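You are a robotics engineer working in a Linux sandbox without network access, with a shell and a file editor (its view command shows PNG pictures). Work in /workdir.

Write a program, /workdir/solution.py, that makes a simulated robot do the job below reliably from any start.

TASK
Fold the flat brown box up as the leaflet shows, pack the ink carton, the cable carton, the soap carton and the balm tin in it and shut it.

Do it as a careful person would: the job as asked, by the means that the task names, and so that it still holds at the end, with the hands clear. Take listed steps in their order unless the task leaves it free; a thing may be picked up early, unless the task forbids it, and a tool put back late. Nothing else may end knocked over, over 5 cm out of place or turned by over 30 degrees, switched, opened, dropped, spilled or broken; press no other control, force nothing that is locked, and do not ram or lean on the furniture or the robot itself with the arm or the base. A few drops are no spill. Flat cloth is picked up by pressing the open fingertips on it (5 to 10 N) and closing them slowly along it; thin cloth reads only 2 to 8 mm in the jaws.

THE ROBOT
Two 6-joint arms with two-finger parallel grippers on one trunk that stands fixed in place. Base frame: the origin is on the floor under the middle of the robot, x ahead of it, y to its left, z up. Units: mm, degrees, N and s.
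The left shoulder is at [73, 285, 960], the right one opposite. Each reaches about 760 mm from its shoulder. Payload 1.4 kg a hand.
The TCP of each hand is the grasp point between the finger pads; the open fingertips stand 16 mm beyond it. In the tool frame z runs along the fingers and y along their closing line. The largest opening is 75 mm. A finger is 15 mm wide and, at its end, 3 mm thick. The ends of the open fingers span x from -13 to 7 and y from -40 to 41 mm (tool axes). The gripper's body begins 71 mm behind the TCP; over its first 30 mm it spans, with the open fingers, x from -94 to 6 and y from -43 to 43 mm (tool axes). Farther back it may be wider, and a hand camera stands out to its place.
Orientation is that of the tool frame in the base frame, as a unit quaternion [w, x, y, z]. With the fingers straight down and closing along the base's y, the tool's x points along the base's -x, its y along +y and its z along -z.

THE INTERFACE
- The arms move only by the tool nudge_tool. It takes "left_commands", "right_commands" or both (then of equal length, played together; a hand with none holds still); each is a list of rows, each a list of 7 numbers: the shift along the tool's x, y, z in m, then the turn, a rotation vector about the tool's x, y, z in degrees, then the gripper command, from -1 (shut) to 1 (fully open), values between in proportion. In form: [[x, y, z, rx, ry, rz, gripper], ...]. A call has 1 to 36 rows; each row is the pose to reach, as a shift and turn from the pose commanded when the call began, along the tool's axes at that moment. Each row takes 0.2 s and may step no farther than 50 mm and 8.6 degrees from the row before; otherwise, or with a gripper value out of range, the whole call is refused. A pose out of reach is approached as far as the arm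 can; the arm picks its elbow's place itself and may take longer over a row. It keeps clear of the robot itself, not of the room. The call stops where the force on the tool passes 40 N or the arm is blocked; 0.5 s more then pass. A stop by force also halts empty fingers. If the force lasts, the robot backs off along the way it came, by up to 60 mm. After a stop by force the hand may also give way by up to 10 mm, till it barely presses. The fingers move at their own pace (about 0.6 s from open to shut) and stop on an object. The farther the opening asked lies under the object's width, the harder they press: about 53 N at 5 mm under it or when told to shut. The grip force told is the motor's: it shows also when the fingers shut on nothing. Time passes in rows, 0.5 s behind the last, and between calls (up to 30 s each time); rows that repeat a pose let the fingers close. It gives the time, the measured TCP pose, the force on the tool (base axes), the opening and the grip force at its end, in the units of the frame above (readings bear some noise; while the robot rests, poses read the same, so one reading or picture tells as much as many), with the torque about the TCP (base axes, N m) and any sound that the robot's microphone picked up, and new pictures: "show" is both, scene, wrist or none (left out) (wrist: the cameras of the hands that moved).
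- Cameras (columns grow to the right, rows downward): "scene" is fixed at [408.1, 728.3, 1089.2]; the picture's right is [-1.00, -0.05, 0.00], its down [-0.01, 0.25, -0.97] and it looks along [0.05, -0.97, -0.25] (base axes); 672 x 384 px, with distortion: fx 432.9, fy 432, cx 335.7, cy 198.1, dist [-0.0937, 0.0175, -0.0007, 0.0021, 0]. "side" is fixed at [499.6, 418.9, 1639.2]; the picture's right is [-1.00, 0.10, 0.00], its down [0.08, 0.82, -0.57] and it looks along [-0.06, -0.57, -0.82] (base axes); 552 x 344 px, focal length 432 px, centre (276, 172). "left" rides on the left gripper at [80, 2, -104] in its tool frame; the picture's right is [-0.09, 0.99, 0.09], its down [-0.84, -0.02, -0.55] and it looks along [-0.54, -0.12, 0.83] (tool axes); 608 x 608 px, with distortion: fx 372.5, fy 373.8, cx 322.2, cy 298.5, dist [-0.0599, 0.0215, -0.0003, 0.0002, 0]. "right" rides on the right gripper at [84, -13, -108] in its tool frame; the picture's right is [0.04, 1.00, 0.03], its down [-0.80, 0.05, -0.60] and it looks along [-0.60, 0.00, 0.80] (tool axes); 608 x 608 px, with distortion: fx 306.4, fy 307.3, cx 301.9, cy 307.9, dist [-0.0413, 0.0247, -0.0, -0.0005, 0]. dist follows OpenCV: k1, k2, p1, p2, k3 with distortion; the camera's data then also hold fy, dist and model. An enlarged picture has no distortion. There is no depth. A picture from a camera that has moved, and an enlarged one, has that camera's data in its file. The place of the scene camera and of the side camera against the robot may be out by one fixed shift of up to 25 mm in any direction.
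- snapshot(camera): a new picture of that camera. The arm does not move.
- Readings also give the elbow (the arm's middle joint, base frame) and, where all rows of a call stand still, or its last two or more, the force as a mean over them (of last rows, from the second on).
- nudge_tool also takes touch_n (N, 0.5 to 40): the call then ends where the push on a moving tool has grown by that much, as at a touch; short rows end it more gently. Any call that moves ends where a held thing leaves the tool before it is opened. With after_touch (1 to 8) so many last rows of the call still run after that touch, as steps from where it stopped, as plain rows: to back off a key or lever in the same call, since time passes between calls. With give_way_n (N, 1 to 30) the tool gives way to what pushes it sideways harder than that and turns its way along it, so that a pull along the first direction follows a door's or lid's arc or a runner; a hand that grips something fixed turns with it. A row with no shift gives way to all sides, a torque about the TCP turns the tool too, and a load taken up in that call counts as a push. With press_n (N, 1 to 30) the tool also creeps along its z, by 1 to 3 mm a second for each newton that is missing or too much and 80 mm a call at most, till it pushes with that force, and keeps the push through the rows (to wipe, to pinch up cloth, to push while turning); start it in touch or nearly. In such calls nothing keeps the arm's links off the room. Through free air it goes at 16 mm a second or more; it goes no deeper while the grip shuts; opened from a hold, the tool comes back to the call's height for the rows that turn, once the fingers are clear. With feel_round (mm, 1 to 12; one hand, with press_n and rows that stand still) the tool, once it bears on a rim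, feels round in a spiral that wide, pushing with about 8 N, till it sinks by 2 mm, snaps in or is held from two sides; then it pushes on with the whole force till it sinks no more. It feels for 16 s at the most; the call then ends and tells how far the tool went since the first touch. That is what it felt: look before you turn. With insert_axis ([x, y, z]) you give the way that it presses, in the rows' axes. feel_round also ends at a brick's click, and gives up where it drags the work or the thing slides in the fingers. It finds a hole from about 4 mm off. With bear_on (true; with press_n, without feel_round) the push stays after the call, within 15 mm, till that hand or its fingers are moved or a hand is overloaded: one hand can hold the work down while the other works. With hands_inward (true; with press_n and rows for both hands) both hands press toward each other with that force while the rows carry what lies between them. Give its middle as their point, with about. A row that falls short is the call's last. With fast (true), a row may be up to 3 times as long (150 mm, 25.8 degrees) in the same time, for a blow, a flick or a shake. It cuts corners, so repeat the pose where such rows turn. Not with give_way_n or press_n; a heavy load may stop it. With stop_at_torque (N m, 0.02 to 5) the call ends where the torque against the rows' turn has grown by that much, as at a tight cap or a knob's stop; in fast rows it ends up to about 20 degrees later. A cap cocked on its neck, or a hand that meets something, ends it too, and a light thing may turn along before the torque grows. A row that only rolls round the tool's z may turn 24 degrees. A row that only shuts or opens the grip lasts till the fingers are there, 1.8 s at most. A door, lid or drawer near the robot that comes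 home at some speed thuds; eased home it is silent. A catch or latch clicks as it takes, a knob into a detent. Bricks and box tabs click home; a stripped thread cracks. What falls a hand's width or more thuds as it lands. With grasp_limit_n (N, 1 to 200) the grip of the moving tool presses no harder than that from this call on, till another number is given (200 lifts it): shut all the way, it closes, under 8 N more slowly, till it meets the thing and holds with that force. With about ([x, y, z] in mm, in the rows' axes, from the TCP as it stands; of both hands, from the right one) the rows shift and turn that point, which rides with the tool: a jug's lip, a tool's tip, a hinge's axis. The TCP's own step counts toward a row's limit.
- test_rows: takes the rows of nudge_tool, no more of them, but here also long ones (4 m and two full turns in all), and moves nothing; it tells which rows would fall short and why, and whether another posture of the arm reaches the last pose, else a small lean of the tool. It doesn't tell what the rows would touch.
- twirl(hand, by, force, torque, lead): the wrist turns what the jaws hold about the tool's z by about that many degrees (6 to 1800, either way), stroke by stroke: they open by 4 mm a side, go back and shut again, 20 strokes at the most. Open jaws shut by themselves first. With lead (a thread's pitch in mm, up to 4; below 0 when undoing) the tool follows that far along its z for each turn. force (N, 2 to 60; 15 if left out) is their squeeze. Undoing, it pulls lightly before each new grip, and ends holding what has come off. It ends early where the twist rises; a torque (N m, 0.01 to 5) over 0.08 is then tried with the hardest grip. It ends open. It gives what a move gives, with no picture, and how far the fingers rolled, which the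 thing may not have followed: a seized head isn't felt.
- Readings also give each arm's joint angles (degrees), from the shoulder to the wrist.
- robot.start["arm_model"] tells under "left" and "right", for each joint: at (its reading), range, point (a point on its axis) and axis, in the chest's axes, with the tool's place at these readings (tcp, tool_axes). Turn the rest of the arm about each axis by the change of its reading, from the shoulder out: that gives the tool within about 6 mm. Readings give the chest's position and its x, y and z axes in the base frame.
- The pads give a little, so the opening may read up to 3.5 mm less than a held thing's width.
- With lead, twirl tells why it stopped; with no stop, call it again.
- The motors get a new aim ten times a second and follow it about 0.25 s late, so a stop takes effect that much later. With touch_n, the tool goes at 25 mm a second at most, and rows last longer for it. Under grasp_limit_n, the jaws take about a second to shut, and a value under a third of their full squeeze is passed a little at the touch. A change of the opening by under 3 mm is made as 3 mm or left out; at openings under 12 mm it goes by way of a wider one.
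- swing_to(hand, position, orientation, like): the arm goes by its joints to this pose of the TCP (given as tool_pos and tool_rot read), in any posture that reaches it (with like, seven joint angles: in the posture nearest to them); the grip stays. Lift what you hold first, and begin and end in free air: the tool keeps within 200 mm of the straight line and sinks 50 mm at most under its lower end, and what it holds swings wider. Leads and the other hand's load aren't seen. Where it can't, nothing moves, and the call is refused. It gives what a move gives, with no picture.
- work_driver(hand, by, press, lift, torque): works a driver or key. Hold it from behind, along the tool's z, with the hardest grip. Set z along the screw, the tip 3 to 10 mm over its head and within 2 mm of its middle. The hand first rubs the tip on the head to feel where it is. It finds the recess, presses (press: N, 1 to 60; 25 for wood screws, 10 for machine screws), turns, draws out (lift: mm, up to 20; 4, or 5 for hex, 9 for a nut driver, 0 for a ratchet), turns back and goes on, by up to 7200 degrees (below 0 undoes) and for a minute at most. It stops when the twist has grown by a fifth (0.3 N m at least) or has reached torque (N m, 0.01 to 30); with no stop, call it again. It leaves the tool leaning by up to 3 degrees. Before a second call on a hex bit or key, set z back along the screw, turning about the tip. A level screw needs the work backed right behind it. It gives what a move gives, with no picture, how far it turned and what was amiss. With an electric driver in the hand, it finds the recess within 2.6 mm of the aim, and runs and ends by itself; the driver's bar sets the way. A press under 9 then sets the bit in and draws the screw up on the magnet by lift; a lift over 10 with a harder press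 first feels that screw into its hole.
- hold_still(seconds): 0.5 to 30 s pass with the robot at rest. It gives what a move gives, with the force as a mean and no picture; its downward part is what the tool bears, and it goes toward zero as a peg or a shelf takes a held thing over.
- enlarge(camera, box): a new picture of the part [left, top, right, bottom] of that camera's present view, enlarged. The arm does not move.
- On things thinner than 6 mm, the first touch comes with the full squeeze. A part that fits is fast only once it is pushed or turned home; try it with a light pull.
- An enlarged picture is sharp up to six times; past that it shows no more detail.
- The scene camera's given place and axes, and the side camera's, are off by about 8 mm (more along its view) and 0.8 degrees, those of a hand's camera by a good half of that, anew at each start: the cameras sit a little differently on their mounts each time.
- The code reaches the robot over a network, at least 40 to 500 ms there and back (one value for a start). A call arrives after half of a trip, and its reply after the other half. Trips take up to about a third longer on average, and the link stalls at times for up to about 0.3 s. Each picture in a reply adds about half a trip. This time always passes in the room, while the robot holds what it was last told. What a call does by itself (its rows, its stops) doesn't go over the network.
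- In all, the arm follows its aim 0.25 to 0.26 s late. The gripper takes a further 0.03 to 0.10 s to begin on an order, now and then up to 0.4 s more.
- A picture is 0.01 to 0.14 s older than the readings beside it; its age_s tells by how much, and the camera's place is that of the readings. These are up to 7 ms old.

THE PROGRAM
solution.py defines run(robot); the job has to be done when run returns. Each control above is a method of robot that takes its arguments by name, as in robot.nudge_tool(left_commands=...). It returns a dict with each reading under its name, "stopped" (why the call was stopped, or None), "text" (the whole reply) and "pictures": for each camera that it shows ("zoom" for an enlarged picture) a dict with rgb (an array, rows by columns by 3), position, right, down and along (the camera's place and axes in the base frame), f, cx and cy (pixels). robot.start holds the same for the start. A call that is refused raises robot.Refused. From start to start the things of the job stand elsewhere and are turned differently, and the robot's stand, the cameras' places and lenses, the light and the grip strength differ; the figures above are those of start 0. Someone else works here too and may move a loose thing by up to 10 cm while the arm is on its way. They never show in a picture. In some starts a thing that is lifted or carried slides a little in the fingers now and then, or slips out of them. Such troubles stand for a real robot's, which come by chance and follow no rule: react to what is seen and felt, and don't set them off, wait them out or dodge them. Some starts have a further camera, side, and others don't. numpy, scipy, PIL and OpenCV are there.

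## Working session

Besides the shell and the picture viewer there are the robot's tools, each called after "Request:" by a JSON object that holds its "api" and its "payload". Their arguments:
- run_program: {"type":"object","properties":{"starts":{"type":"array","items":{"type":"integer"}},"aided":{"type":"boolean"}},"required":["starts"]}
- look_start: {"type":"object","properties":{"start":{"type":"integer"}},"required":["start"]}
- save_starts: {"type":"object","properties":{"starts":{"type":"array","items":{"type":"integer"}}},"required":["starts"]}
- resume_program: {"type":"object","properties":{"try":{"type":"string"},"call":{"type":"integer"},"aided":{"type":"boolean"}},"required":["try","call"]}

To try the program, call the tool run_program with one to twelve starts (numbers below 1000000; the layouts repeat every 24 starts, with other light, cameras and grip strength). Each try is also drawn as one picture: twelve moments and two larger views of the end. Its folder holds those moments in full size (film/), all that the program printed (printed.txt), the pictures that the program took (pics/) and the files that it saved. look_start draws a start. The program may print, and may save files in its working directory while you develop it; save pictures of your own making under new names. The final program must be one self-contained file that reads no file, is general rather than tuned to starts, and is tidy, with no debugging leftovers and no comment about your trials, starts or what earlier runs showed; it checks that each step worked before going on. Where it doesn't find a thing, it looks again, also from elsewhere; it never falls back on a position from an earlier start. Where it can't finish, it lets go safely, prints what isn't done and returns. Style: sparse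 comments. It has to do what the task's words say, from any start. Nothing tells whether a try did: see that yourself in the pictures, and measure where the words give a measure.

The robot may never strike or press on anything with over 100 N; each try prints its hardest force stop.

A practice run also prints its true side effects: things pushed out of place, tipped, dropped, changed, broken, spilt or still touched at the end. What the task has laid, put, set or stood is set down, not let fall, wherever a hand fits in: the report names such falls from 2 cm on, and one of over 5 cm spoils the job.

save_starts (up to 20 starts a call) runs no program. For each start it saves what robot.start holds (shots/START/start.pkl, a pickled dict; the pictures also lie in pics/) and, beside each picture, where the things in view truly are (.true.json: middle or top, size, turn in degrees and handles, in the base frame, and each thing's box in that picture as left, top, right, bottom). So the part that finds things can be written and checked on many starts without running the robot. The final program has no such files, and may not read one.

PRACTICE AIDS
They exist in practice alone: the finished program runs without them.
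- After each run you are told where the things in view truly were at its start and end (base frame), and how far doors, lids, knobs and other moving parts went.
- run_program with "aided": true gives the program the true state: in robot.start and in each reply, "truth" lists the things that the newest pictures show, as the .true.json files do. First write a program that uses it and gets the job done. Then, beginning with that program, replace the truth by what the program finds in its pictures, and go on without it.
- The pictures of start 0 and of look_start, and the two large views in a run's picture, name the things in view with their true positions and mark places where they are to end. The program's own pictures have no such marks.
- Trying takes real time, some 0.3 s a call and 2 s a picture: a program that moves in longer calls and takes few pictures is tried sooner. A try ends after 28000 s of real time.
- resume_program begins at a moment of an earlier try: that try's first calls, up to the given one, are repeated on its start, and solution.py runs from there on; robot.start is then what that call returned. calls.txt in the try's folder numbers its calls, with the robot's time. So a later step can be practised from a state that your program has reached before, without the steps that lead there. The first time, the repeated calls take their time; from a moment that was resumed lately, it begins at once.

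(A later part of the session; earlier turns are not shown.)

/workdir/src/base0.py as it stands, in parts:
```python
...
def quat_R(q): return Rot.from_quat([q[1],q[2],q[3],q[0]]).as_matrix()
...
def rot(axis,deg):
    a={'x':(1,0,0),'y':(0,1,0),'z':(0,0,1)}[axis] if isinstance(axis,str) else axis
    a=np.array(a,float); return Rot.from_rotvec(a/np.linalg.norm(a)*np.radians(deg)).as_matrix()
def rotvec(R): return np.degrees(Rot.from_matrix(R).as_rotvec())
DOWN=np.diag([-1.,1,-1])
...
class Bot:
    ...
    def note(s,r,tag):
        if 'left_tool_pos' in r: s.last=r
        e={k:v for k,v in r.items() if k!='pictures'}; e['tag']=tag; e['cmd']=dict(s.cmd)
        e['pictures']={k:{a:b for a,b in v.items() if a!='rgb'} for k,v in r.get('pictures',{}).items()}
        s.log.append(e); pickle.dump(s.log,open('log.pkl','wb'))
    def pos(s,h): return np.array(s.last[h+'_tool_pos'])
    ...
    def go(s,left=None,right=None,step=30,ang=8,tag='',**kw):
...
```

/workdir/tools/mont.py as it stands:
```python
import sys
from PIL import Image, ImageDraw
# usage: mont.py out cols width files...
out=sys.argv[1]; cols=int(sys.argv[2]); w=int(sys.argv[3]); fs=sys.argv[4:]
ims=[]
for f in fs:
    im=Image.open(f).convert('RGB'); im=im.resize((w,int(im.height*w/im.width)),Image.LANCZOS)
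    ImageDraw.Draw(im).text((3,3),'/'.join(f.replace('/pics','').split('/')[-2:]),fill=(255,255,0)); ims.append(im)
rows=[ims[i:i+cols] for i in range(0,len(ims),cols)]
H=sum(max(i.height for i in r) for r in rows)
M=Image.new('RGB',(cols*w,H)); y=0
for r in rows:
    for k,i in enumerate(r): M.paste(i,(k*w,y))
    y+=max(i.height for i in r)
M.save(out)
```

Request:
{"api": "run_program", "payload": {"starts": [2], "aided": true}}

```text
start 2: the program crashed; ended at 2 s after 2 calls; force stops 0; side effects: none; picture: runs/003_start2/film.png
truly, at the start (base frame, mm): flat brown box middle [474.0, -48.0, 746.0], turned -90.0 degrees; ink carton middle [371.0, -267.0, 753.0], turned 23.0 degrees; flat brown box inside top [476.0, -48.0, 747.0], turned -90.0 degrees; cable carton middle [565.0, 179.0, 753.0], turned 54.0 degrees; soap carton middle [465.0, 219.0, 753.0], turned -168.0 degrees; balm tin middle [464.0, -268.0, 753.0], turned -96.0 degrees; flat brown box left front ear middle [382.0, 74.0, 746.0], turned to -0.0 degrees (shut 90.0, open 0.0); flat brown box inner wall middle [326.0, -47.0, 746.0], turned to -0.0 degrees (shut 90.0, open 0.0); flat brown box wall top middle [354.0, -47.0, 746.0], turned to -0.0 degrees (shut 90.0, open 0.0); flat brown box front wall middle [382.0, -47.0, 746.0], turned to -0.0 degrees (shut 90.0, open 0.0); flat brown box left side middle [475.0, 74.0, 746.0], turned to 0.0 degrees (shut 90.0, open 0.0); flat brown box right front ear middle [381.0, -169.0, 746.0], turned to -0.0 degrees (shut 90.0, open 0.0); flat brown box right side middle [473.0, -170.0, 746.0], turned to 0.0 degrees (shut 90.0, open 0.0); flat brown box left back ear middle [566.0, 73.0, 746.0], turned to 0.0 degrees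 (shut 90.0, open 0.0); flat brown box back wall middle [566.0, -49.0, 746.0], turned to -0.0 degrees (shut 90.0, open 0.0); flat brown box right back ear middle [564.0, -170.0, 746.0], turned to 0.0 degrees (shut 90.0, open 0.0)
truly, at the end (base frame, mm): flat brown box middle [474.0, -48.0, 746.0], turned -90.0 degrees; ink carton middle [371.0, -267.0, 753.0], turned 23.0 degrees; flat brown box inside top [476.0, -48.0, 747.0], turned -90.0 degrees; cable carton middle [565.0, 179.0, 753.0], turned 54.0 degrees; soap carton middle [465.0, 219.0, 753.0], turned -168.0 degrees; balm tin middle [464.0, -268.0, 753.0], turned -96.0 degrees; flat brown box right front ear middle [381.0, -169.0, 746.0], turned to -0.0 degrees (shut 90.0, open 0.0); flat brown box inner wall middle [326.0, -47.0, 746.0], turned to -0.0 degrees (shut 90.0, open 0.0); flat brown box wall top middle [354.0, -47.0, 746.0], turned to -0.0 degrees (shut 90.0, open 0.0); flat brown box front wall middle [382.0, -47.0, 746.0], turned to -0.0 degrees (shut 90.0, open 0.0); flat brown box right side middle [473.0, -170.0, 746.0], turned to 0.0 degrees (shut 90.0, open 0.0); flat brown box left front ear middle [382.0, 74.0, 746.0], turned to -0.0 degrees (shut 90.0, open 0.0); flat brown box left side middle [475.0, 74.0, 746.0], turned to 0.0 degrees (shut 90.0, open 0.0); hub cover middle [642.0, 298.0, 756.0], turned 77.0 degrees; flat brown box right back ear middle [564.0, -170.0, 746.0], turned to 0.0 degrees (shut 90.0, open 0.0); flat brown box back wall middle [566.0, -49.0, 746.0], turned to -0.0 degrees (shut 90.0, open 0.0)
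truly, parts that move: flat brown box left front ear turns from 90 (shut) to 0 (open) degrees: -0 at the start, -0 to -0 on the way, -0 at the end; flat brown box inner wall turns from 90 (shut) to 0 (open) degrees: -0 at the start, -0 to -0 on the way, -0 at the end; flat brown box wall top turns from 90 (shut) to 0 (open) degrees: -0 at the start, -0 to -0 on the way, -0 at the end; flat brown box front wall turns from 90 (shut) to 0 (open) degrees: -0 at the start, -0 to -0 on the way, -0 at the end; flat brown box left side turns from 90 (shut) to 0 (open) degrees: 0 at the start, 0 to 0 on the way, 0 at the end; flat brown box right front ear turns from 90 (shut) to 0 (open) degrees: -0 at the start, -0 to -0 on the way, -0 at the end; flat brown box right side turns from 90 (shut) to 0 (open) degrees: 0 at the start, 0 to 0 on the way, 0 at the end; flat brown box left back ear turns from 90 (shut) to 0 (open) degrees: 0 at the start, 0 to 0 on the way, 0 at the end
t: 1.3
left_tool_pos: [349.0, 329.5, 959.0]
left_tool_rot: [-0.004, -0.017, 1.0, 0.002]
left_wrist_force: [6.8, 0.1, 0.7]
left_torque: [-0.04, 0.01, 0.05]
left_finger_gap: 75.0
left_finger_force: 0.0
left_joint angles: [-5.1, 14.1, 0.0, 93.4, 72.8, 90.3, -3.3]
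left_elbow: [144.1, 308.2, 1215.9]
right_tool_pos: [292.9, -161.1, 1008.6]
right_tool_rot: [0.002, -0.005, 1.0, 0.004]
right_wrist_force: [-1.2, -0.1, -0.7]
right_torque: [0.02, -0.02, 0.0]
right_finger_gap: 75.0
right_finger_force: 0.1
right_joint angles: [26.5, 8.2, 0.0, 89.3, 82.1, 89.6, 26.0]
right_elbow: [110.9, -274.2, 1220.9]
chest position: [-0.0, -0.0, 960.1]
chest axes: [[1.0, 0.0001, 0.0], [-0.0001, 1.0, 0.0], [0.0, 0.0, 1.0]]
1 t=1.3  l p [349.  329.5 959. ] d [-1.  -0.5 -1. ] dR [0.2 0.5 1.9] F [6.8, 0.1, 0.7] gap 75.0 0.0 
Traceback (most recent call last):
  File "solution.py", line 72, in run
    b.swing('right',[450,-100,1000],DOWN); b.tell('right')
    ~~~~~~~^^^^^^^^^^^^^^^^^^^^^^^^^^^^^^
  File "solution.py", line 28, in swing
    r=s.r.swing_to(hand=h,position=[float(x) for x in p],orientation=R_quat(R)); s.cmd[h]=(np.array(p,float),R); s.note(r,'swing'); return r
Refused: it found no way there; nothing moved
```

```bash
cd /workdir; d=$(ls -d runs/*|tail -1); ls $d $d/pics | grep -v json | tr '\n' ' '; grep -v '^left_\|^right_\|^chest' $d/printed.txt | cut -c1-600 | head -12
```

```text
runs/003_start2: calls.txt film film.png log.pkl pics printed.txt solution.py  runs/003_start2/pics: 000_left.png 000_right.png 000_scene.png 000_side.png t: 1.3
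1 t=1.3  l p [349.  329.5 959. ] d [-1.  -0.5 -1. ] dR [0.2 0.5 1.9] F [6.8, 0.1, 0.7] gap 75.0 0.0 
Traceback (most recent call last):
  File "solution.py", line 72, in run
    b.swing('right',[450,-100,1000],DOWN); b.tell('right')
    ~~~~~~~^^^^^^^^^^^^^^^^^^^^^^^^^^^^^^
  File "solution.py", line 28, in swing
    r=s.r.swing_to(hand=h,position=[float(x) for x in p],orientation=R_quat(R)); s.cmd[h]=(np.array(p,float),R); s.note(r,'swing'); return r
```

```bash
cd /workdir; cat > src/kin0.py <<'E'
SIDE={'left':-1,'right':1}
QLO=np.array([-148,-88,2,-88,2,-118.]); QHI=np.array([173,118,175,88,178,118.])
def frames(h,q):
    m=SIDE[h]; out=[]
    p=np.array([60,-300*m,960.]); R=rot('z',m*q[0]); out.append((p,R))
    p=p+R@[20,0,0]; R=R@rot('y',q[1]); out.append((p,R))
    p=p+R@[0,0,264]; R=R@rot('y',q[2]); out.append((p,R))
    p=p+R@[-60,0,245]; R=R@rot('y',q[3]); out.append((p,R))
    p=p+R@[0,0,74]; R=R@rot('x',m*(q[4]-90)); out.append((p,R))
    R=R@rot('z',m*q[5]); p=p+R@[44,0,166.3]; out.append((p,R))
    return out
def fk(h,q): return frames(h,q)[-1]
def ik(h,p,R):
    m=SIDE[h]; W=np.asarray(p,float)-R@[44,0,166.3]-[60,-300*m,960]
    a=np.degrees(np.arctan2(W[1],W[0])); M=rot('z',-a)@R
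    t=np.degrees(np.arcsin(np.clip(-M[1,2],-1,1))); f=np.degrees(np.arctan2(M[0,2],M[2,2]))%360
    roll=np.degrees(np.arctan2(M[1,0],M[1,1]))
    r=np.hypot(W[0],W[1])-20-74*np.sin(np.radians(f)); z=W[2]-74*np.cos(np.radians(f))
    L=np.hypot(245,60); c=(r*r+z*z-264**2-L*L)/(2*264*L)
    if abs(c)>1: return None
    e=np.arccos(c); q2=np.degrees(np.arctan2(r,z)-np.arctan2(L*np.sin(e),264+L*np.cos(e))); q3=np.degrees(e+np.arctan2(60,245))
    return np.array([m*a,q2,q3,f-q2-q3,90+m*t,m*roll])
def margin(h,p,R):
    q=ik(h,p,R)
    return -99 if q is None else min((q-QLO).min(),(QHI-q).min(),q[2]-20)
E
cat src/base0.py src/kin0.py > /tmp/l.py; cat >> /tmp/l.py <<'E'
for s in range(3):
    d=pickle.load(open(f'shots/{s}/start.pkl','rb'))
    for h in SIDE:
        q=np.delete(d[h+'_joint angles'],2); p,R=fk(h,q)
        print(p-d[h+'_tool_pos'],rotvec(R.T@quat_R(d[h+'_tool_rot'])),ik(h,d[h+'_tool_pos'],quat_R(d[h+'_tool_rot']))-q)
for s in range(20):
    d=pickle.load(open(f'shots/{s}/start.pkl','rb'))
    o=[]
    for h in SIDE:
        c=d['pictures'][h]; R=quat_R(d[h+'_tool_rot']); o+=[R.T@(np.array(c['position'])-d[h+'_tool_pos']),np.round(R.T@c['along']*100),c['f'],c['rgb'].shape[:2]]
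    print(s,*o,d['pictures']['scene']['position'],d['pictures']['scene']['f'])
for pitch in (20,0,-20,-40,-60):
    print('pitch',pitch)
    for z in (1050,1000,950,900,850,800,745):
        print(z,[int(margin('right',[60+r,-300,z],rot('y',pitch)@DOWN)) for r in range(100,760,50)])
E
python3 /tmp/l.py
```

```text
[-0.2  0.  -0.2] [ 0.1 -0.  -0. ] [-0.  -0.1  0.  -0.1 -0.   0. ]
[-0.1  0.2 -0.3] [ 0.1 -0.  -0. ] [ 0.  -0.  -0.1  0.   0.  -0. ]
[-0.   0.1  0.1] [ 0. -0. -0.] [ 0.  -0.   0.  -0.1  0.   0. ]
[0.2 0.4 0. ] [-0.  -0.1 -0. ] [-0.1 -0.   0.1 -0.1 -0.1 -0.1]
[ 0.  -0.   0.4] [-0.   0.   0.1] [ 0.   0.   0.1 -0.1  0.  -0.1]
[ 0.2  0.  -0.3] [-0. -0.  0.] [-0. -0. -0.  0. -0.  0.]
0 [  80.1    1.3 -104.2] [-54. -12.  83.] 372.5 (608, 608) [  83.1  -12.1 -108. ] [-60.   0.  80.] 306.4 (608, 608) [ 408.1  728.3 1089.2] 432.9
1 [  79.1    8.5 -103.9] [-64.  -8.  77.] 381.5 (608, 608) [  77.1   -8.7 -105.7] [-60.  10.  79.] 357.5 (608, 608) [ 266.1  719.5 1155.3] 425.4
2 [  84.4    4.5 -102.2] [-57.  -2.  82.] 362.9 (608, 608) [  80.3  -12.4 -102. ] [-65.   5.  75.] 351.1 (608, 608) [  99.3 -691.5 1166.4] 477.3
3 [  81.3    4.5 -106.7] [-56.  -2.  83.] 317.2 (608, 608) [  78.5  -12.5 -107.1] [-54.   9.  84.] 374.3 (608, 608) [  94.4  781.4 1068.1] 417.5
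4 [  82.     6.2 -104.2] [-68.  -3.  74.] 314.3 (608, 608) [  86.9   -1.2 -104.6] [-63.  10.  77.] 358.6 (608, 608) [ 214.9 -884.7 1104.3] 483.2
5 [  76.9   11.4 -103. ] [-55.   1.  83.] 399.8 (608, 608) [  84.2   -7.4 -102.4] [-58.  12.  80.] 397.3 (608, 608) [ 172.4 -843.7 1259.3] 502.8
6 [  78.5   11.1 -101.7] [-62.  -1.  79.] 355.0 (608, 608) [  82.3   -3.9 -107.6] [-65.   3.  76.] 309.3 (608, 608) [ 119.7 -673.8 1100.1] 483.2
7 [  85.4    8.8 -103.4] [-63.  -4.  77.] 341.6 (608, 608) [  84.8   -9.4 -104.3] [-57.  -1.  82.] 334.9 (608, 608) [ 215.1 -835.9 1132.1] 483.2
8 [  77.9    9.2 -103.6] [-61.  -8.  79.] 352.6 (608, 608) [  79.5   -7.7 -105.8] [-54.   6.  84.] 407.5 (608, 608) [ 252.2  695.6 1213.7] 496.1
9 [  87.     4.6 -103.3] [-56.  -9.  83.] 368.7 (608, 608) [  86.2  -11.  -106.7] [-57.   2.  82.] 319.2 (608, 608) [ 112.1 -783.  1111.5] 488.0
10 [  86.6    1.5 -102.8] [-57.  -9.  82.] 391.4 (608, 608) [  74.7   -6.1 -100.5] [-56.   9.  83.] 377.7 (608, 608) [ 341.5 -717.2 1086. ] 469.1
11 [  79.    12.1 -105.8] [-66.  -1.  75.] 334.3 (608, 608) [  77.    -2.5 -104.6] [-63.   1.  78.] 300.3 (608, 608) [ 473.3 1226.9 1191.2] 478.4
12 [  80.9    6.5 -105.9] [-60.  -2.  80.] 391.2 (608, 608) [  81.4   -6.4 -103. ] [-58.   3.  81.] 309.8 (608, 608) [  -33.2 -1139.9  1290.7] 468.9
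13 [  84.     2.4 -107.4] [-63.  -5.  77.] 316.6 (608, 608) [  78.4   -8.5 -106.7] [-59.  12.  80.] 377.4 (608, 608) [ 245.4 1008.8 1208.5] 488.0
14 [  82.7    8.1 -101.6] [-63. -12.  77.] 344.4 (608, 608) [  85.2   -1.7 -104.2] [-66.  -1.  75.] 385.4 (608, 608) [ 141.4  796.  1097.2] 473.6
15 [  79.5    7.8 -107. ] [-62. -11.  78.] 326.9 (608, 608) [  79.7   -7.9 -104.4] [-63.  10.  77.] 374.4 (608, 608) [ 116.2  793.  1183.1] 473.5
16 [  77.2   12.3 -102.8] [-55. -10.  83.] 358.6 (608, 608) [  84.7   -5.9 -104.8] [-62.  11.  77.] 344.7 (608, 608) [ 138.7 -740.6 1091.6] 483.2
17 [  81.8   11.4 -106.1] [-61. -11.  78.] 374.3 (608, 608) [  76.    -8.3 -101.9] [-61.  11.  78.] 338.8 (608, 608) [ 424.   886.7 1096.7] 497.8
18 [  84.7    5.6 -105.5] [-62. -10.  78.] 388.7 (608, 608) [  86.9   -3.7 -108. ] [-55.   9.  83.] 319.0 (608, 608) [ 342.1  696.1 1205.1] 410.9
19 [  82.4   11.3 -105.1] [-57.   0.  82.] 346.9 (608, 608) [  87.8   -2.3 -107.9] [-57.   9.  82.] 356.5 (608, 608) [   28.6 -1009.   1201.1] 488.0
pitch 20
1050 [-17, -16, -17, -22, -31, -99, -99, -99, -99, -99, -99, -99, -99, -99]
1000 [-6, -5, -6, -9, -16, -99, -99, -99, -99, -99, -99, -99, -99, -99]
950 [5, 6, 4, 1, -4, -15, -99, -99, -99, -99, -99, -99, -99, -99]
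900 [18, 18, 15, 11, 5, -3, -99, -99, -99, -99, -99, -99, -99, -99]
850 [32, 30, 26, 21, 15, 5, -13, -99, -99, -99, -99, -99, -99, -99]
800 [29, 41, 37, 31, 23, 13, -2, -99, -99, -99, -99, -99, -99, -99]
745 [27, 40, 48, 40, 31, 21, 5, -99, -99, -99, -99, -99, -99, -99]
pitch 0
1050 [-9, -5, -3, -3, -6, -14, -99, -99, -99, -99, -99, -99, -99, -99]
1000 [0, 5, 7, 7, 5, 0, -11, -99, -99, -99, -99, -99, -99, -99]
950 [11, 16, 19, 19, 17, 12, 4, -99, -99, -99, -99, -99, -99, -99]
900 [24, 29, 31, 30, 28, 23, 16, 1, -99, -99, -99, -99, -99, -99]
850 [21, 30, 41, 42, 38, 33, 26, 14, -99, -99, -99, -99, -99, -99]
800 [14, 24, 36, 48, 49, 43, 35, 24, -99, -99, -99, -99, -99, -99]
745 [9, 20, 32, 45, 59, 52, 43, 32, -99, -99, -99, -99, -99, -99]
pitch -20
1050 [0, 6, 11, 15, 16, 15, 11, 0, -99, -99, -99, -99, -99, -99]
1000 [8, 16, 22, 26, 27, 27, 24, 18, -99, -99, -99, -99, -99, -99]
950 [17, 26, 33, 37, 39, 38, 35, 30, 20, -99, -99, -99, -99, -99]
900 [23, 27, 33, 42, 51, 49, 46, 41, 33, -99, -99, -99, -99, -99]
850 [11, 16, 24, 34, 44, 57, 57, 51, 43, 16, -99, -99, -99, -99]
800 [1, 8, 17, 28, 39, 52, 66, 60, 52, 26, -99, -99, -99, -99]
745 [-8, 1, 12, 24, 36, 49, 63, 70, 56, 30, -99, -99, -99, -99]
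pitch -40
1050 [9, 19, 27, 34, 39, 42, 42, 41, 36, 13, -99, -99, -99, -99]
1000 [15, 26, 37, 45, 50, 53, 54, 52, 49, 36, -99, -99, -99, -99]
950 [13, 26, 29, 34, 41, 49, 60, 64, 60, 49, 20, -99, -99, -99]
900 [4, 15, 18, 23, 31, 41, 52, 64, 70, 58, 34, -99, -99, -99]
850 [-5, 4, 7, 14, 24, 34, 46, 59, 73, 64, 42, -99, -99, -99]
800 [-22, -7, -1, 8, 19, 30, 42, 56, 70, 67, 46, 8, -99, -99]
745 [-74, -99, -5, 5, 17, 28, 41, 54, 69, 64, 48, 12, -99, -99]
pitch -60
1050 [-62, 17, 27, 39, 43, 48, 56, 65, 74, 63, 44, 13, -99, -99]
1000 [-62, 8, 21, 27, 31, 37, 46, 56, 67, 73, 56, 33, -99, -99]
950 [-62, 0, 14, 16, 20, 28, 37, 48, 60, 74, 64, 43, 0, -99]
900 [-62, -13, 3, 5, 11, 20, 30, 42, 54, 68, 70, 50, 19, -99]
850 [-62, -34, -8, -4, 4, 15, 26, 38, 51, 63, 70, 54, 25, -99]
800 [-62, -75, -99, -9, 2, 13, 25, 37, 46, 54, 62, 55, 27, -99]
745 [-62, -120, -157, -39, -10, 5, 17, 27, 36, 45, 55, 49, 25, -99]
```

```bash
cd /workdir; cat > src/e1.py <<'E'
def run(robot):
    b=Bot(robot)
    b.go(left=[([350,330,960],DOWN)],right=[([400,-100,1000],rot('y',-15)@DOWN)])
    r=b.go(right=[([400,-50,1000],rot('y',-5)@DOWN)],show='wrist'); print(r['text']); print(r.keys())
    b.go(right=[([380,-50,920],rot('y',20)@DOWN)],show='wrist')
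    b.go(right=[([470,-50,880],DOWN)],show='wrist')
    b.go(right=[([560,-50,860],rot('y',-20)@DOWN)],show='wrist')
    b.go(right=[([450,-150,900],rot('z',90)@DOWN)],show='wrist')
    b.go(right=[([400,-150,880],DOWN)],left=[([400,0,860],rot('z',-90)@rot('y',-45)@DOWN)],show='both')
    b.go(right=[([400,-150,880],DOWN,-1)]*4,left=[(None,)],show='both')
    b.go(right=[([400,-100,880],rot('z',-90)@DOWN,-1)],left=[(None,)],show='both')
    b.go(right=[([400,-100,880],rot('z',-90)@DOWN,1)]*4,left=[(None,)],show='both')
    b.go(right=[([400,-220,880],rot('z',0)@DOWN,1),([400,-220,880],rot('z',90)@DOWN,1)],left=[(None,)],show='both')
    c=robot.start['pictures']['scene']
    def zoom(p,w):
        d=np.array(p)-c['position']; u=c['cx']+c['f']*(d@c['right'])/(d@c['along']); v=c['cy']+c['f']*(d@c['down'])/(d@c['along'])
        b.note(robot.enlarge(camera='scene',box=[int(u-w*1.75),int(v-w),int(u+w*1.75),int(v+w)]),'z')
    for yaw,g in((70,1),(70,-1),(25,-1),(-20,-1),(-65,-1),(-65,1),(-100,1)):
        b.go(right=[([400,-150,880],rot('z',yaw)@DOWN,g)]*4,left=[([350,330,960],DOWN)])
        zoom(b.pos('right')+b.R('right')@[-20,0,-50],65)
        zoom(b.pos('right')+b.R('right')@[0,0,0],32)
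E
cat > tools/mk.sh <<'E'
#!/bin/bash
cd /workdir; cat "$@" > solution.py
E
chmod +x tools/mk.sh; cat src/base0.py src/kin0.py src/e1.py > solution.py
```

```text
(no output)
```

Request:
{"api": "run_program", "payload": {"starts": [2], "aided": true}}

```text
start 2: the program ran to its end; ended at 55 s after 32 calls; force stops 0; side effects: none; picture: runs/004_start2/film.png
truly, at the start (base frame, mm): flat brown box middle [474.0, -48.0, 746.0], turned -90.0 degrees; ink carton middle [371.0, -267.0, 753.0], turned 23.0 degrees; flat brown box inside top [476.0, -48.0, 747.0], turned -90.0 degrees; cable carton middle [565.0, 179.0, 753.0], turned 54.0 degrees; soap carton middle [465.0, 219.0, 753.0], turned -168.0 degrees; balm tin middle [464.0, -268.0, 753.0], turned -96.0 degrees; flat brown box left front ear middle [382.0, 74.0, 746.0], turned to -0.0 degrees (shut 90.0, open 0.0); flat brown box inner wall middle [326.0, -47.0, 746.0], turned to -0.0 degrees (shut 90.0, open 0.0); flat brown box wall top middle [354.0, -47.0, 746.0], turned to -0.0 degrees (shut 90.0, open 0.0); flat brown box front wall middle [382.0, -47.0, 746.0], turned to -0.0 degrees (shut 90.0, open 0.0); flat brown box left side middle [475.0, 74.0, 746.0], turned to 0.0 degrees (shut 90.0, open 0.0); flat brown box right front ear middle [381.0, -169.0, 746.0], turned to -0.0 degrees (shut 90.0, open 0.0); flat brown box right side middle [473.0, -170.0, 746.0], turned to 0.0 degrees (shut 90.0, open 0.0); flat brown box left back ear middle [566.0, 73.0, 746.0], turned to 0.0 degrees (shut 90.0, open 0.0); flat brown box back wall middle [566.0, -49.0, 746.0], turned to -0.0 degrees (shut 90.0, open 0.0); flat brown box right back ear middle [564.0, -170.0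, 746.0], turned to 0.0 degrees (shut 90.0, open 0.0)
truly, at the end (base frame, mm): flat brown box middle [474.0, -48.0, 746.0], turned -90.0 degrees; ink carton middle [371.0, -267.0, 753.0], turned 23.0 degrees; flat brown box inside top [476.0, -48.0, 747.0], turned -90.0 degrees; cable carton middle [565.0, 179.0, 753.0], turned 54.0 degrees; soap carton middle [465.0, 219.0, 753.0], turned -168.0 degrees; balm tin middle [464.0, -268.0, 753.0], turned -96.0 degrees; flat brown box right side middle [473.0, -170.0, 746.0], turned to 0.0 degrees (shut 90.0, open 0.0); flat brown box right front ear middle [381.0, -169.0, 746.0], turned to -0.0 degrees (shut 90.0, open 0.0); flat brown box front wall middle [382.0, -47.0, 746.0], turned to -0.0 degrees (shut 90.0, open 0.0); flat brown box right back ear middle [564.0, -170.0, 746.0], turned to 0.0 degrees (shut 90.0, open 0.0); flat brown box wall top middle [354.0, -47.0, 746.0], turned to -0.0 degrees (shut 90.0, open 0.0); flat brown box inner wall middle [326.0, -47.0, 746.0], turned to -0.0 degrees (shut 90.0, open 0.0); flat brown box back wall middle [566.0, -49.0, 746.0], turned to -0.0 degrees (shut 90.0, open 0.0); flat brown box right lid wing middle [655.0, -160.0, 746.0], turned to 0.0 degrees (shut 90.0, open 0.0); flat brown box left side middle [475.0, 74.0, 746.0], turned to 0.0 degrees (shut 90.0, open 0.0); flat brown box left front ear middle [382.0, 74.0, 746.0], turned to -0.0 degrees (shut 90.0, open 0.0)
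truly, parts that move: flat brown box left front ear turns from 90 (shut) to 0 (open) degrees: -0 at the start, -0 to -0 on the way, -0 at the end; flat brown box inner wall turns from 90 (shut) to 0 (open) degrees: -0 at the start, -0 to -0 on the way, -0 at the end; flat brown box wall top turns from 90 (shut) to 0 (open) degrees: -0 at the start, -0 to -0 on the way, -0 at the end; flat brown box front wall turns from 90 (shut) to 0 (open) degrees: -0 at the start, -0 to -0 on the way, -0 at the end; flat brown box left side turns from 90 (shut) to 0 (open) degrees: 0 at the start, 0 to 0 on the way, 0 at the end; flat brown box right front ear turns from 90 (shut) to 0 (open) degrees: -0 at the start, -0 to -0 on the way, -0 at the end; flat brown box right side turns from 90 (shut) to 0 (open) degrees: 0 at the start, 0 to 0 on the way, 0 at the end; flat brown box left back ear turns from 90 (shut) to 0 (open) degrees: 0 at the start, 0 to 0 on the way, 0 at the end
 -0.5 -24.    0.7] F [7.3, 3.3, 1.4] gap 75.0 0.0 
8 t=17.8  l p [399.5   2.6 859.9] d [-0.5  2.6 -0.1] dR [0.5 0.3 0.7] F [-7.1, 3.9, 1.4] gap 75.0 0.0 
8 t=17.8  r p [ 430.  -162.8  957.8] d [ 30.  -12.8  77.8] dR [ -0.1 -24.3   0.3] F [2.7, 2.1, 0.6] gap 0.0 35.9 
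9 t=21.4  l p [399.5   2.6 859.9] d [-0.5  2.6 -0.1] dR [0.5 0.3 0.7] F [-6.2, 3.2, 0.6] gap 75.0 0.0 
9 t=21.4  r p [ 428.4 -111.8  956.3] d [ 28.4 -11.8  76.3] dR [  0.  -23.5   2. ] F [5.8, 1.9, 1.5] gap 0.0 35.5 
10 t=23.8  l p [399.5   2.6 859.9] d [-0.5  2.6 -0.1] dR [0.5 0.3 0.7] F [-7.3, 3.4, 1.1] gap 75.0 0.0 
10 t=23.8  r p [ 430.  -111.5  957.1] d [ 30.  -11.5  77.1] dR [  0.3 -23.8   0.3] F [4.6, 1.4, 1.7] gap 75.0 0.0 
11 t=29.7  l p [399.5   2.6 859.9] d [-0.5  2.6 -0.1] dR [0.5 0.3 0.7] F [-6.3, 3.1, 1.0] gap 75.0 0.1 
11 t=29.7  r p [ 428.1 -231.   956.5] d [ 28.1 -11.   76.5] dR [  0.9 -23.8  -1.7] F [5.2, 1.0, 1.3] gap 75.0 0.0 
12 t=34.2  l p [350.6 329.5 959.6] d [ 0.6 -0.5 -0.4] dR [-0.3 -0.2 -0.5] F [-6.8, -1.1, -2.6] gap 75.0 0.0 
12 t=34.2  r p [ 432.3 -160.6  959.7] d [ 32.3 -10.6  79.7] dR [  0.9 -24.9   0.4] F [-5.0, -4.7, -2.8] gap 75.0 0.1 
15 t=37.2  l p [350.5 329.4 959.6] d [ 0.5 -0.6 -0.4] dR [-0.3 -0.2 -0.5] F [-6.2, -1.0, -1.5] gap 75.0 0.1 
15 t=37.2  r p [ 432.6 -160.5  959.6] d [ 32.6 -10.5  79.6] dR [  0.8 -24.8   0.4] F [-4.0, -2.8, -2.3] gap 0.0 35.6 
18 t=40.7  l p [350.5 329.4 959.6] d [ 0.5 -0.6 -0.4] dR [-0.3 -0.1 -0.5] F [-6.2, -0.7, -2.0] gap 75.0 0.1 
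18 t=40.7  r p [ 432.8 -161.9  960.4] d [ 32.8 -11.9  80.4] dR [ -0.  -25.1   0.3] F [-6.1, -3.0, -3.2] gap 0.0 35.6 
21 t=44.2  l p [350.5 329.4 959.6] d [ 0.5 -0.6 -0.4] dR [-0.3 -0.1 -0.5] F [-7.0, -0.3, -2.6] gap 75.0 0.1 
21 t=44.2  r p [ 430.  -163.   956.9] d [ 30.  -13.   76.9] dR [ -0.2 -24.    0.6] F [7.5, 3.2, 1.9] gap 0.0 35.8 
24 t=47.9  l p [350.5 329.4 959.6] d [ 0.5 -0.6 -0.4] dR [-0.3 -0.1 -0.5] F [-5.9, -1.0, -1.4] gap 75.0 0.1 
24 t=47.9  r p [ 429.9 -162.7  957.2] d [ 29.9 -12.7  77.2] dR [ -0.2 -24.    0.5] F [6.2, 3.0, 1.4] gap 0.0 35.6 
27 t=50.6  l p [350.5 329.4 959.6] d [ 0.5 -0.6 -0.4] dR [-0.3 -0.1 -0.5] F [-6.0, -0.5, -1.9] gap 75.0 0.0 
27 t=50.6  r p [ 430.3 -163.   957.1] d [ 30.3 -13.   77.1] dR [  0.2 -24.    0.3] F [4.4, 1.9, 0.5] gap 75.0 0.0 
30 t=53.9  l p [350.5 329.4 959.6] d [ 0.5 -0.6 -0.4] dR [-0.3 -0.1 -0.5] F [-6.7, -0.4, -1.8] gap 75.0 0.1 
30 t=53.9  r p [ 429.8 -162.6  956.5] d [ 29.8 -12.6  76.5] dR [  0.2 -23.8   0.6] F [5.2, 0.8, 1.5] gap 75.0 0.0
```

```bash
cd /workdir; d=$(ls -d runs/*|tail -1); ls $d $d/pics | grep -v json | tr '\n' ' '; grep -v '^left_\|^right_\|^chest' $d/printed.txt | cut -c1-600 | head -42
```

```text
runs/004_start2: calls.txt film film.png log.pkl pics printed.txt solution.py  runs/004_start2/pics: 000_left.png 000_right.png 000_scene.png 000_side.png 002_right.png 003_right.png 004_right.png 006_right.png 007_right.png 009_left.png 009_right.png 009_scene.png 010_left.png 010_right.png 010_scene.png 011_left.png 011_right.png 011_scene.png 012_left.png 012_right.png 012_scene.png 013_left.png 013_right.png 013_scene.png 015_zoom.png 016_zoom.png 019_zoom.png 020_zoom.png 023_zoom.png 024_zoom.png 026_zoom.png 027_zoom.png 030_zoom.png 031_zoom.png 033_zoom.png 034_zoom.png 037_zoom.png 038_zoom.png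 1 t=2.5  l p [349.6 331.  959.6] d [-0.4  1.  -0.4] dR [ 0.3 -0.2  1.3] F [-5.8, -1.1, -2.9] gap 75.0 0.0 
1 t=2.5  r p [ 396.4 -100.9 1000.3] d [-3.6 -0.9  0.3] dR [0.3 0.9 0.7] F [-6.0, -5.6, -2.9] gap 75.0 0.0 
2 t=3.7  r p [ 405.1  -60.9 1000.2] d [  5.1 -10.9   0.2] dR [ 0.6 -4.2  0.5] F [-8.9, -6.2, -4.9] gap 75.0 0.1 
t: 3.7
right hand out of reach, approached as far as the arm can: row 2 (row 2: joint 4 at its end (1 is at the shoulder); short by 12.0 mm and 2.0 degrees)
right joints allow a turn about the tool's z of: [80.0, -10.0]
dict_keys(['stopped', 'text', 't', 'left_tool_pos', 'left_tool_rot', 'left_wrist_force', 'left_torque', 'left_finger_gap', 'left_finger_force', 'left_joint angles', 'left_elbow', 'right_tool_pos', 'right_tool_rot', 'right_wrist_force', 'right_torque', 'right_finger_gap', 'right_finger_force', 'right_joint angles', 'right_elbow', 'right hand out of reach, approached as far as the arm can', "right joints allow a turn about the tool's z of", 'chest position', 'chest axes', 'truth', 'pictures'])
3 t=4.8  r p [402.4 -59.8 989.6] d [22.4 -9.8 69.6] dR [  1.  -26.5  -0.1] F [-1.5, 0.0, 0.8] gap 75.0 0.1 
4 t=6.5  r p [488.5 -62.1 988.5] d [ 18.5 -12.1 108.5] dR [  0.6 -23.1  -0.3] F [0.0, 1.1, 1.4] gap 75.0 0.1 
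5 t=8.3  r p [ 579.2  -61.9 1007.9] d [ 19.2 -11.9 147.9] dR [  0.9 -23.1  -0.3] F [0.8, 1.6, 1.8] gap 75.0 0.1 
6 t=11.7  r p [ 470.3 -159.2  995.8] d [20.3 -9.2 95.8] dR [  1.1 -24.6  -1.1] F [7.6, 3.1, 2.1] gap 75.0 0.0 
7 t=15.4  l p [398.8   3.1 859.5] d [-1.2  3.1 -0.5] dR [0.7 0.5 0.9] F [-6.2, 3.7, 1.6] gap 75.0 0.1 
7 t=15.4  r p [ 429.7 -163.7  957.5] d [ 29.7 -13.7  77.5] dR [ -0.5 -24.    0.7] F [7.3, 3.3, 1.4] gap 75.0 0.0 
8 t=17.8  l p [399.5   2.6 859.9] d [-0.5  2.6 -0.1] dR [0.5 0.3 0.7] F [-7.1, 3.9, 1.4] gap 75.0 0.0 
8 t=17.8  r p [ 430.  -162.8  957.8] d [ 30.  -12.8  77.8] dR [ -0.1 -24.3   0.3] F [2.7, 2.1, 0.6] gap 0.0 35.9 
9 t=21.4  l p [399.5   2.6 859.9] d [-0.5  2.6 -0.1] dR [0.5 0.3 0.7] F [-6.2, 3.2, 0.6] gap 75.0 0.0 
9 t=21.4  r p [ 428.4 -111.8  956.3] d [ 28.4 -11.8  76.3] dR [  0.  -23.5   2. ] F [5.8, 1.9, 1.5] gap 0.0 35.5 
10 t=23.8  l p [399.5   2.6 859.9] d [-0.5  2.6 -0.1] dR [0.5 0.3 0.7] F [-7.3, 3.4, 1.1] gap 75.0 0.0 
10 t=23.8  r p [ 430.  -111.5  957.1] d [ 30.  -11.5  77.1] dR [  0.3 -23.8   0.3] F [4.6, 1.4, 1.7] gap 75.0 0.0 
11 t=29.7  l p [399.5   2.6 859.9] d [-0.5  2.6 -0.1] dR [0.5 0.3 0.7] F [-6.3, 3.1, 1.0] gap 75.0 0.1 
11 t=29.7  r p [ 428.1 -231.   956.5] d [ 28.1 -11.   76.5] dR [  0.9 -23.8  -1.7] F [5.2, 1.0, 1.3] gap 75.0 0.0 
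12 t=34.2  l p [350.6 329.5 959.6] d [ 0.6 -0.5 -0.4] dR [-0.3 -0.2 -0.5] F [-6.8, -1.1, -2.6] gap 75.0 0.0 
12 t=34.2  r p [ 432.3 -160.6  959.7] d [ 32.3 -10.6  79.7] dR [  0.9 -24.9   0.4] F [-5.0, -4.7, -2.8] gap 75.0 0.1 
15 t=37.2  l p [350.5 329.4 959.6] d [ 0.5 -0.6 -0.4] dR [-0.3 -0.2 -0.5] F [-6.2, -1.0, -1.5] gap 75.0 0.1 
15 t=37.2  r p [ 432.6 -160.5  959.6] d [ 32.6 -10.5  79.6] dR [  0.8 -24.8   0.4] F [-4.0, -2.8, -2.3] gap 0.0 35.6 
18 t=40.7  l p [350.5 329.4 959.6] d [ 0.5 -0.6 -0.4] dR [-0.3 -0.1 -0.5] F [-6.2, -0.7, -2.0] gap 75.0 0.1 
18 t=40.7  r p [ 432.8 -161.9  960.4] d [ 32.8 -11.9  80.4] dR [ -0.  -25.1   0.3] F [-6.1, -3.0, -3.2] gap 0.0 35.6 
21 t=44.2  l p [350.5 329.4 959.6] d [ 0.5 -0.6 -0.4] dR [-0.3 -0.1 -0.5] F [-7.0, -0.3, -2.6] gap 75.0 0.1 
21 t=44.2  r p [ 430.  -163.   956.9] d [ 30.  -13.   76.9] dR [ -0.2 -24.    0.6] F [7.5, 3.2, 1.9] gap 0.0 35.8 
24 t=47.9  l p [350.5 329.4 959.6] d [ 0.5 -0.6 -0.4] dR [-0.3 -0.1 -0.5] F [-5.9, -1.0, -1.4] gap 75.0 0.1 
24 t=47.9  r p [ 429.9 -162.7  957.2] d [ 29.9 -12.7  77.2] dR [ -0.2 -24.    0.5] F [6.2, 3.0, 1.4] gap 0.0 35.6 
27 t=50.6  l p [350.5 329.4 959.6] d [ 0.5 -0.6 -0.4] dR [-0.3 -0.1 -0.5] F [-6.0, -0.5, -1.9] gap 75.0 0.0 
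27 t=50.6  r p [ 430.3 -163.   957.1] d [ 30.3 -13.   77.1] dR [  0.2 -24.    0.3] F [4.4, 1.9, 0.5] gap 75.0 0.0 
30 t=53.9  l p [350.5 329.4 959.6] d [ 0.5 -0.6 -0.4] dR [-0.3 -0.1 -0.5] F [-6.7, -0.4, -1.8] gap 75.0 0.1 
30 t=53.9  r p [ 429.8 -162.6  956.5] d [ 29.8 -12.6  76.5] dR [  0.2 -23.8   0.6] F [5.2, 0.8, 1.5] gap 75.0 0.0 
```

```bash
cd /workdir; d=runs/004_start2/pics; python3 tools/mont.py /tmp/m.png 3 560 $d/0{15,19,23,26,30,33,16,20,24,27,31,34}_zoom.png;  python3 tools/mont.py /tmp/m2.png 3 608 $d/00{3,4,6,7}_right.png $d/010_right.png $d/011_left.png; python3 -c "
from PIL import Image
im=Image.open('/tmp/m.png'); im.point(lambda v:min(255,int(255*(v/160)**0.6))).save('/tmp/m.png')"
```

```text
(no output)
```

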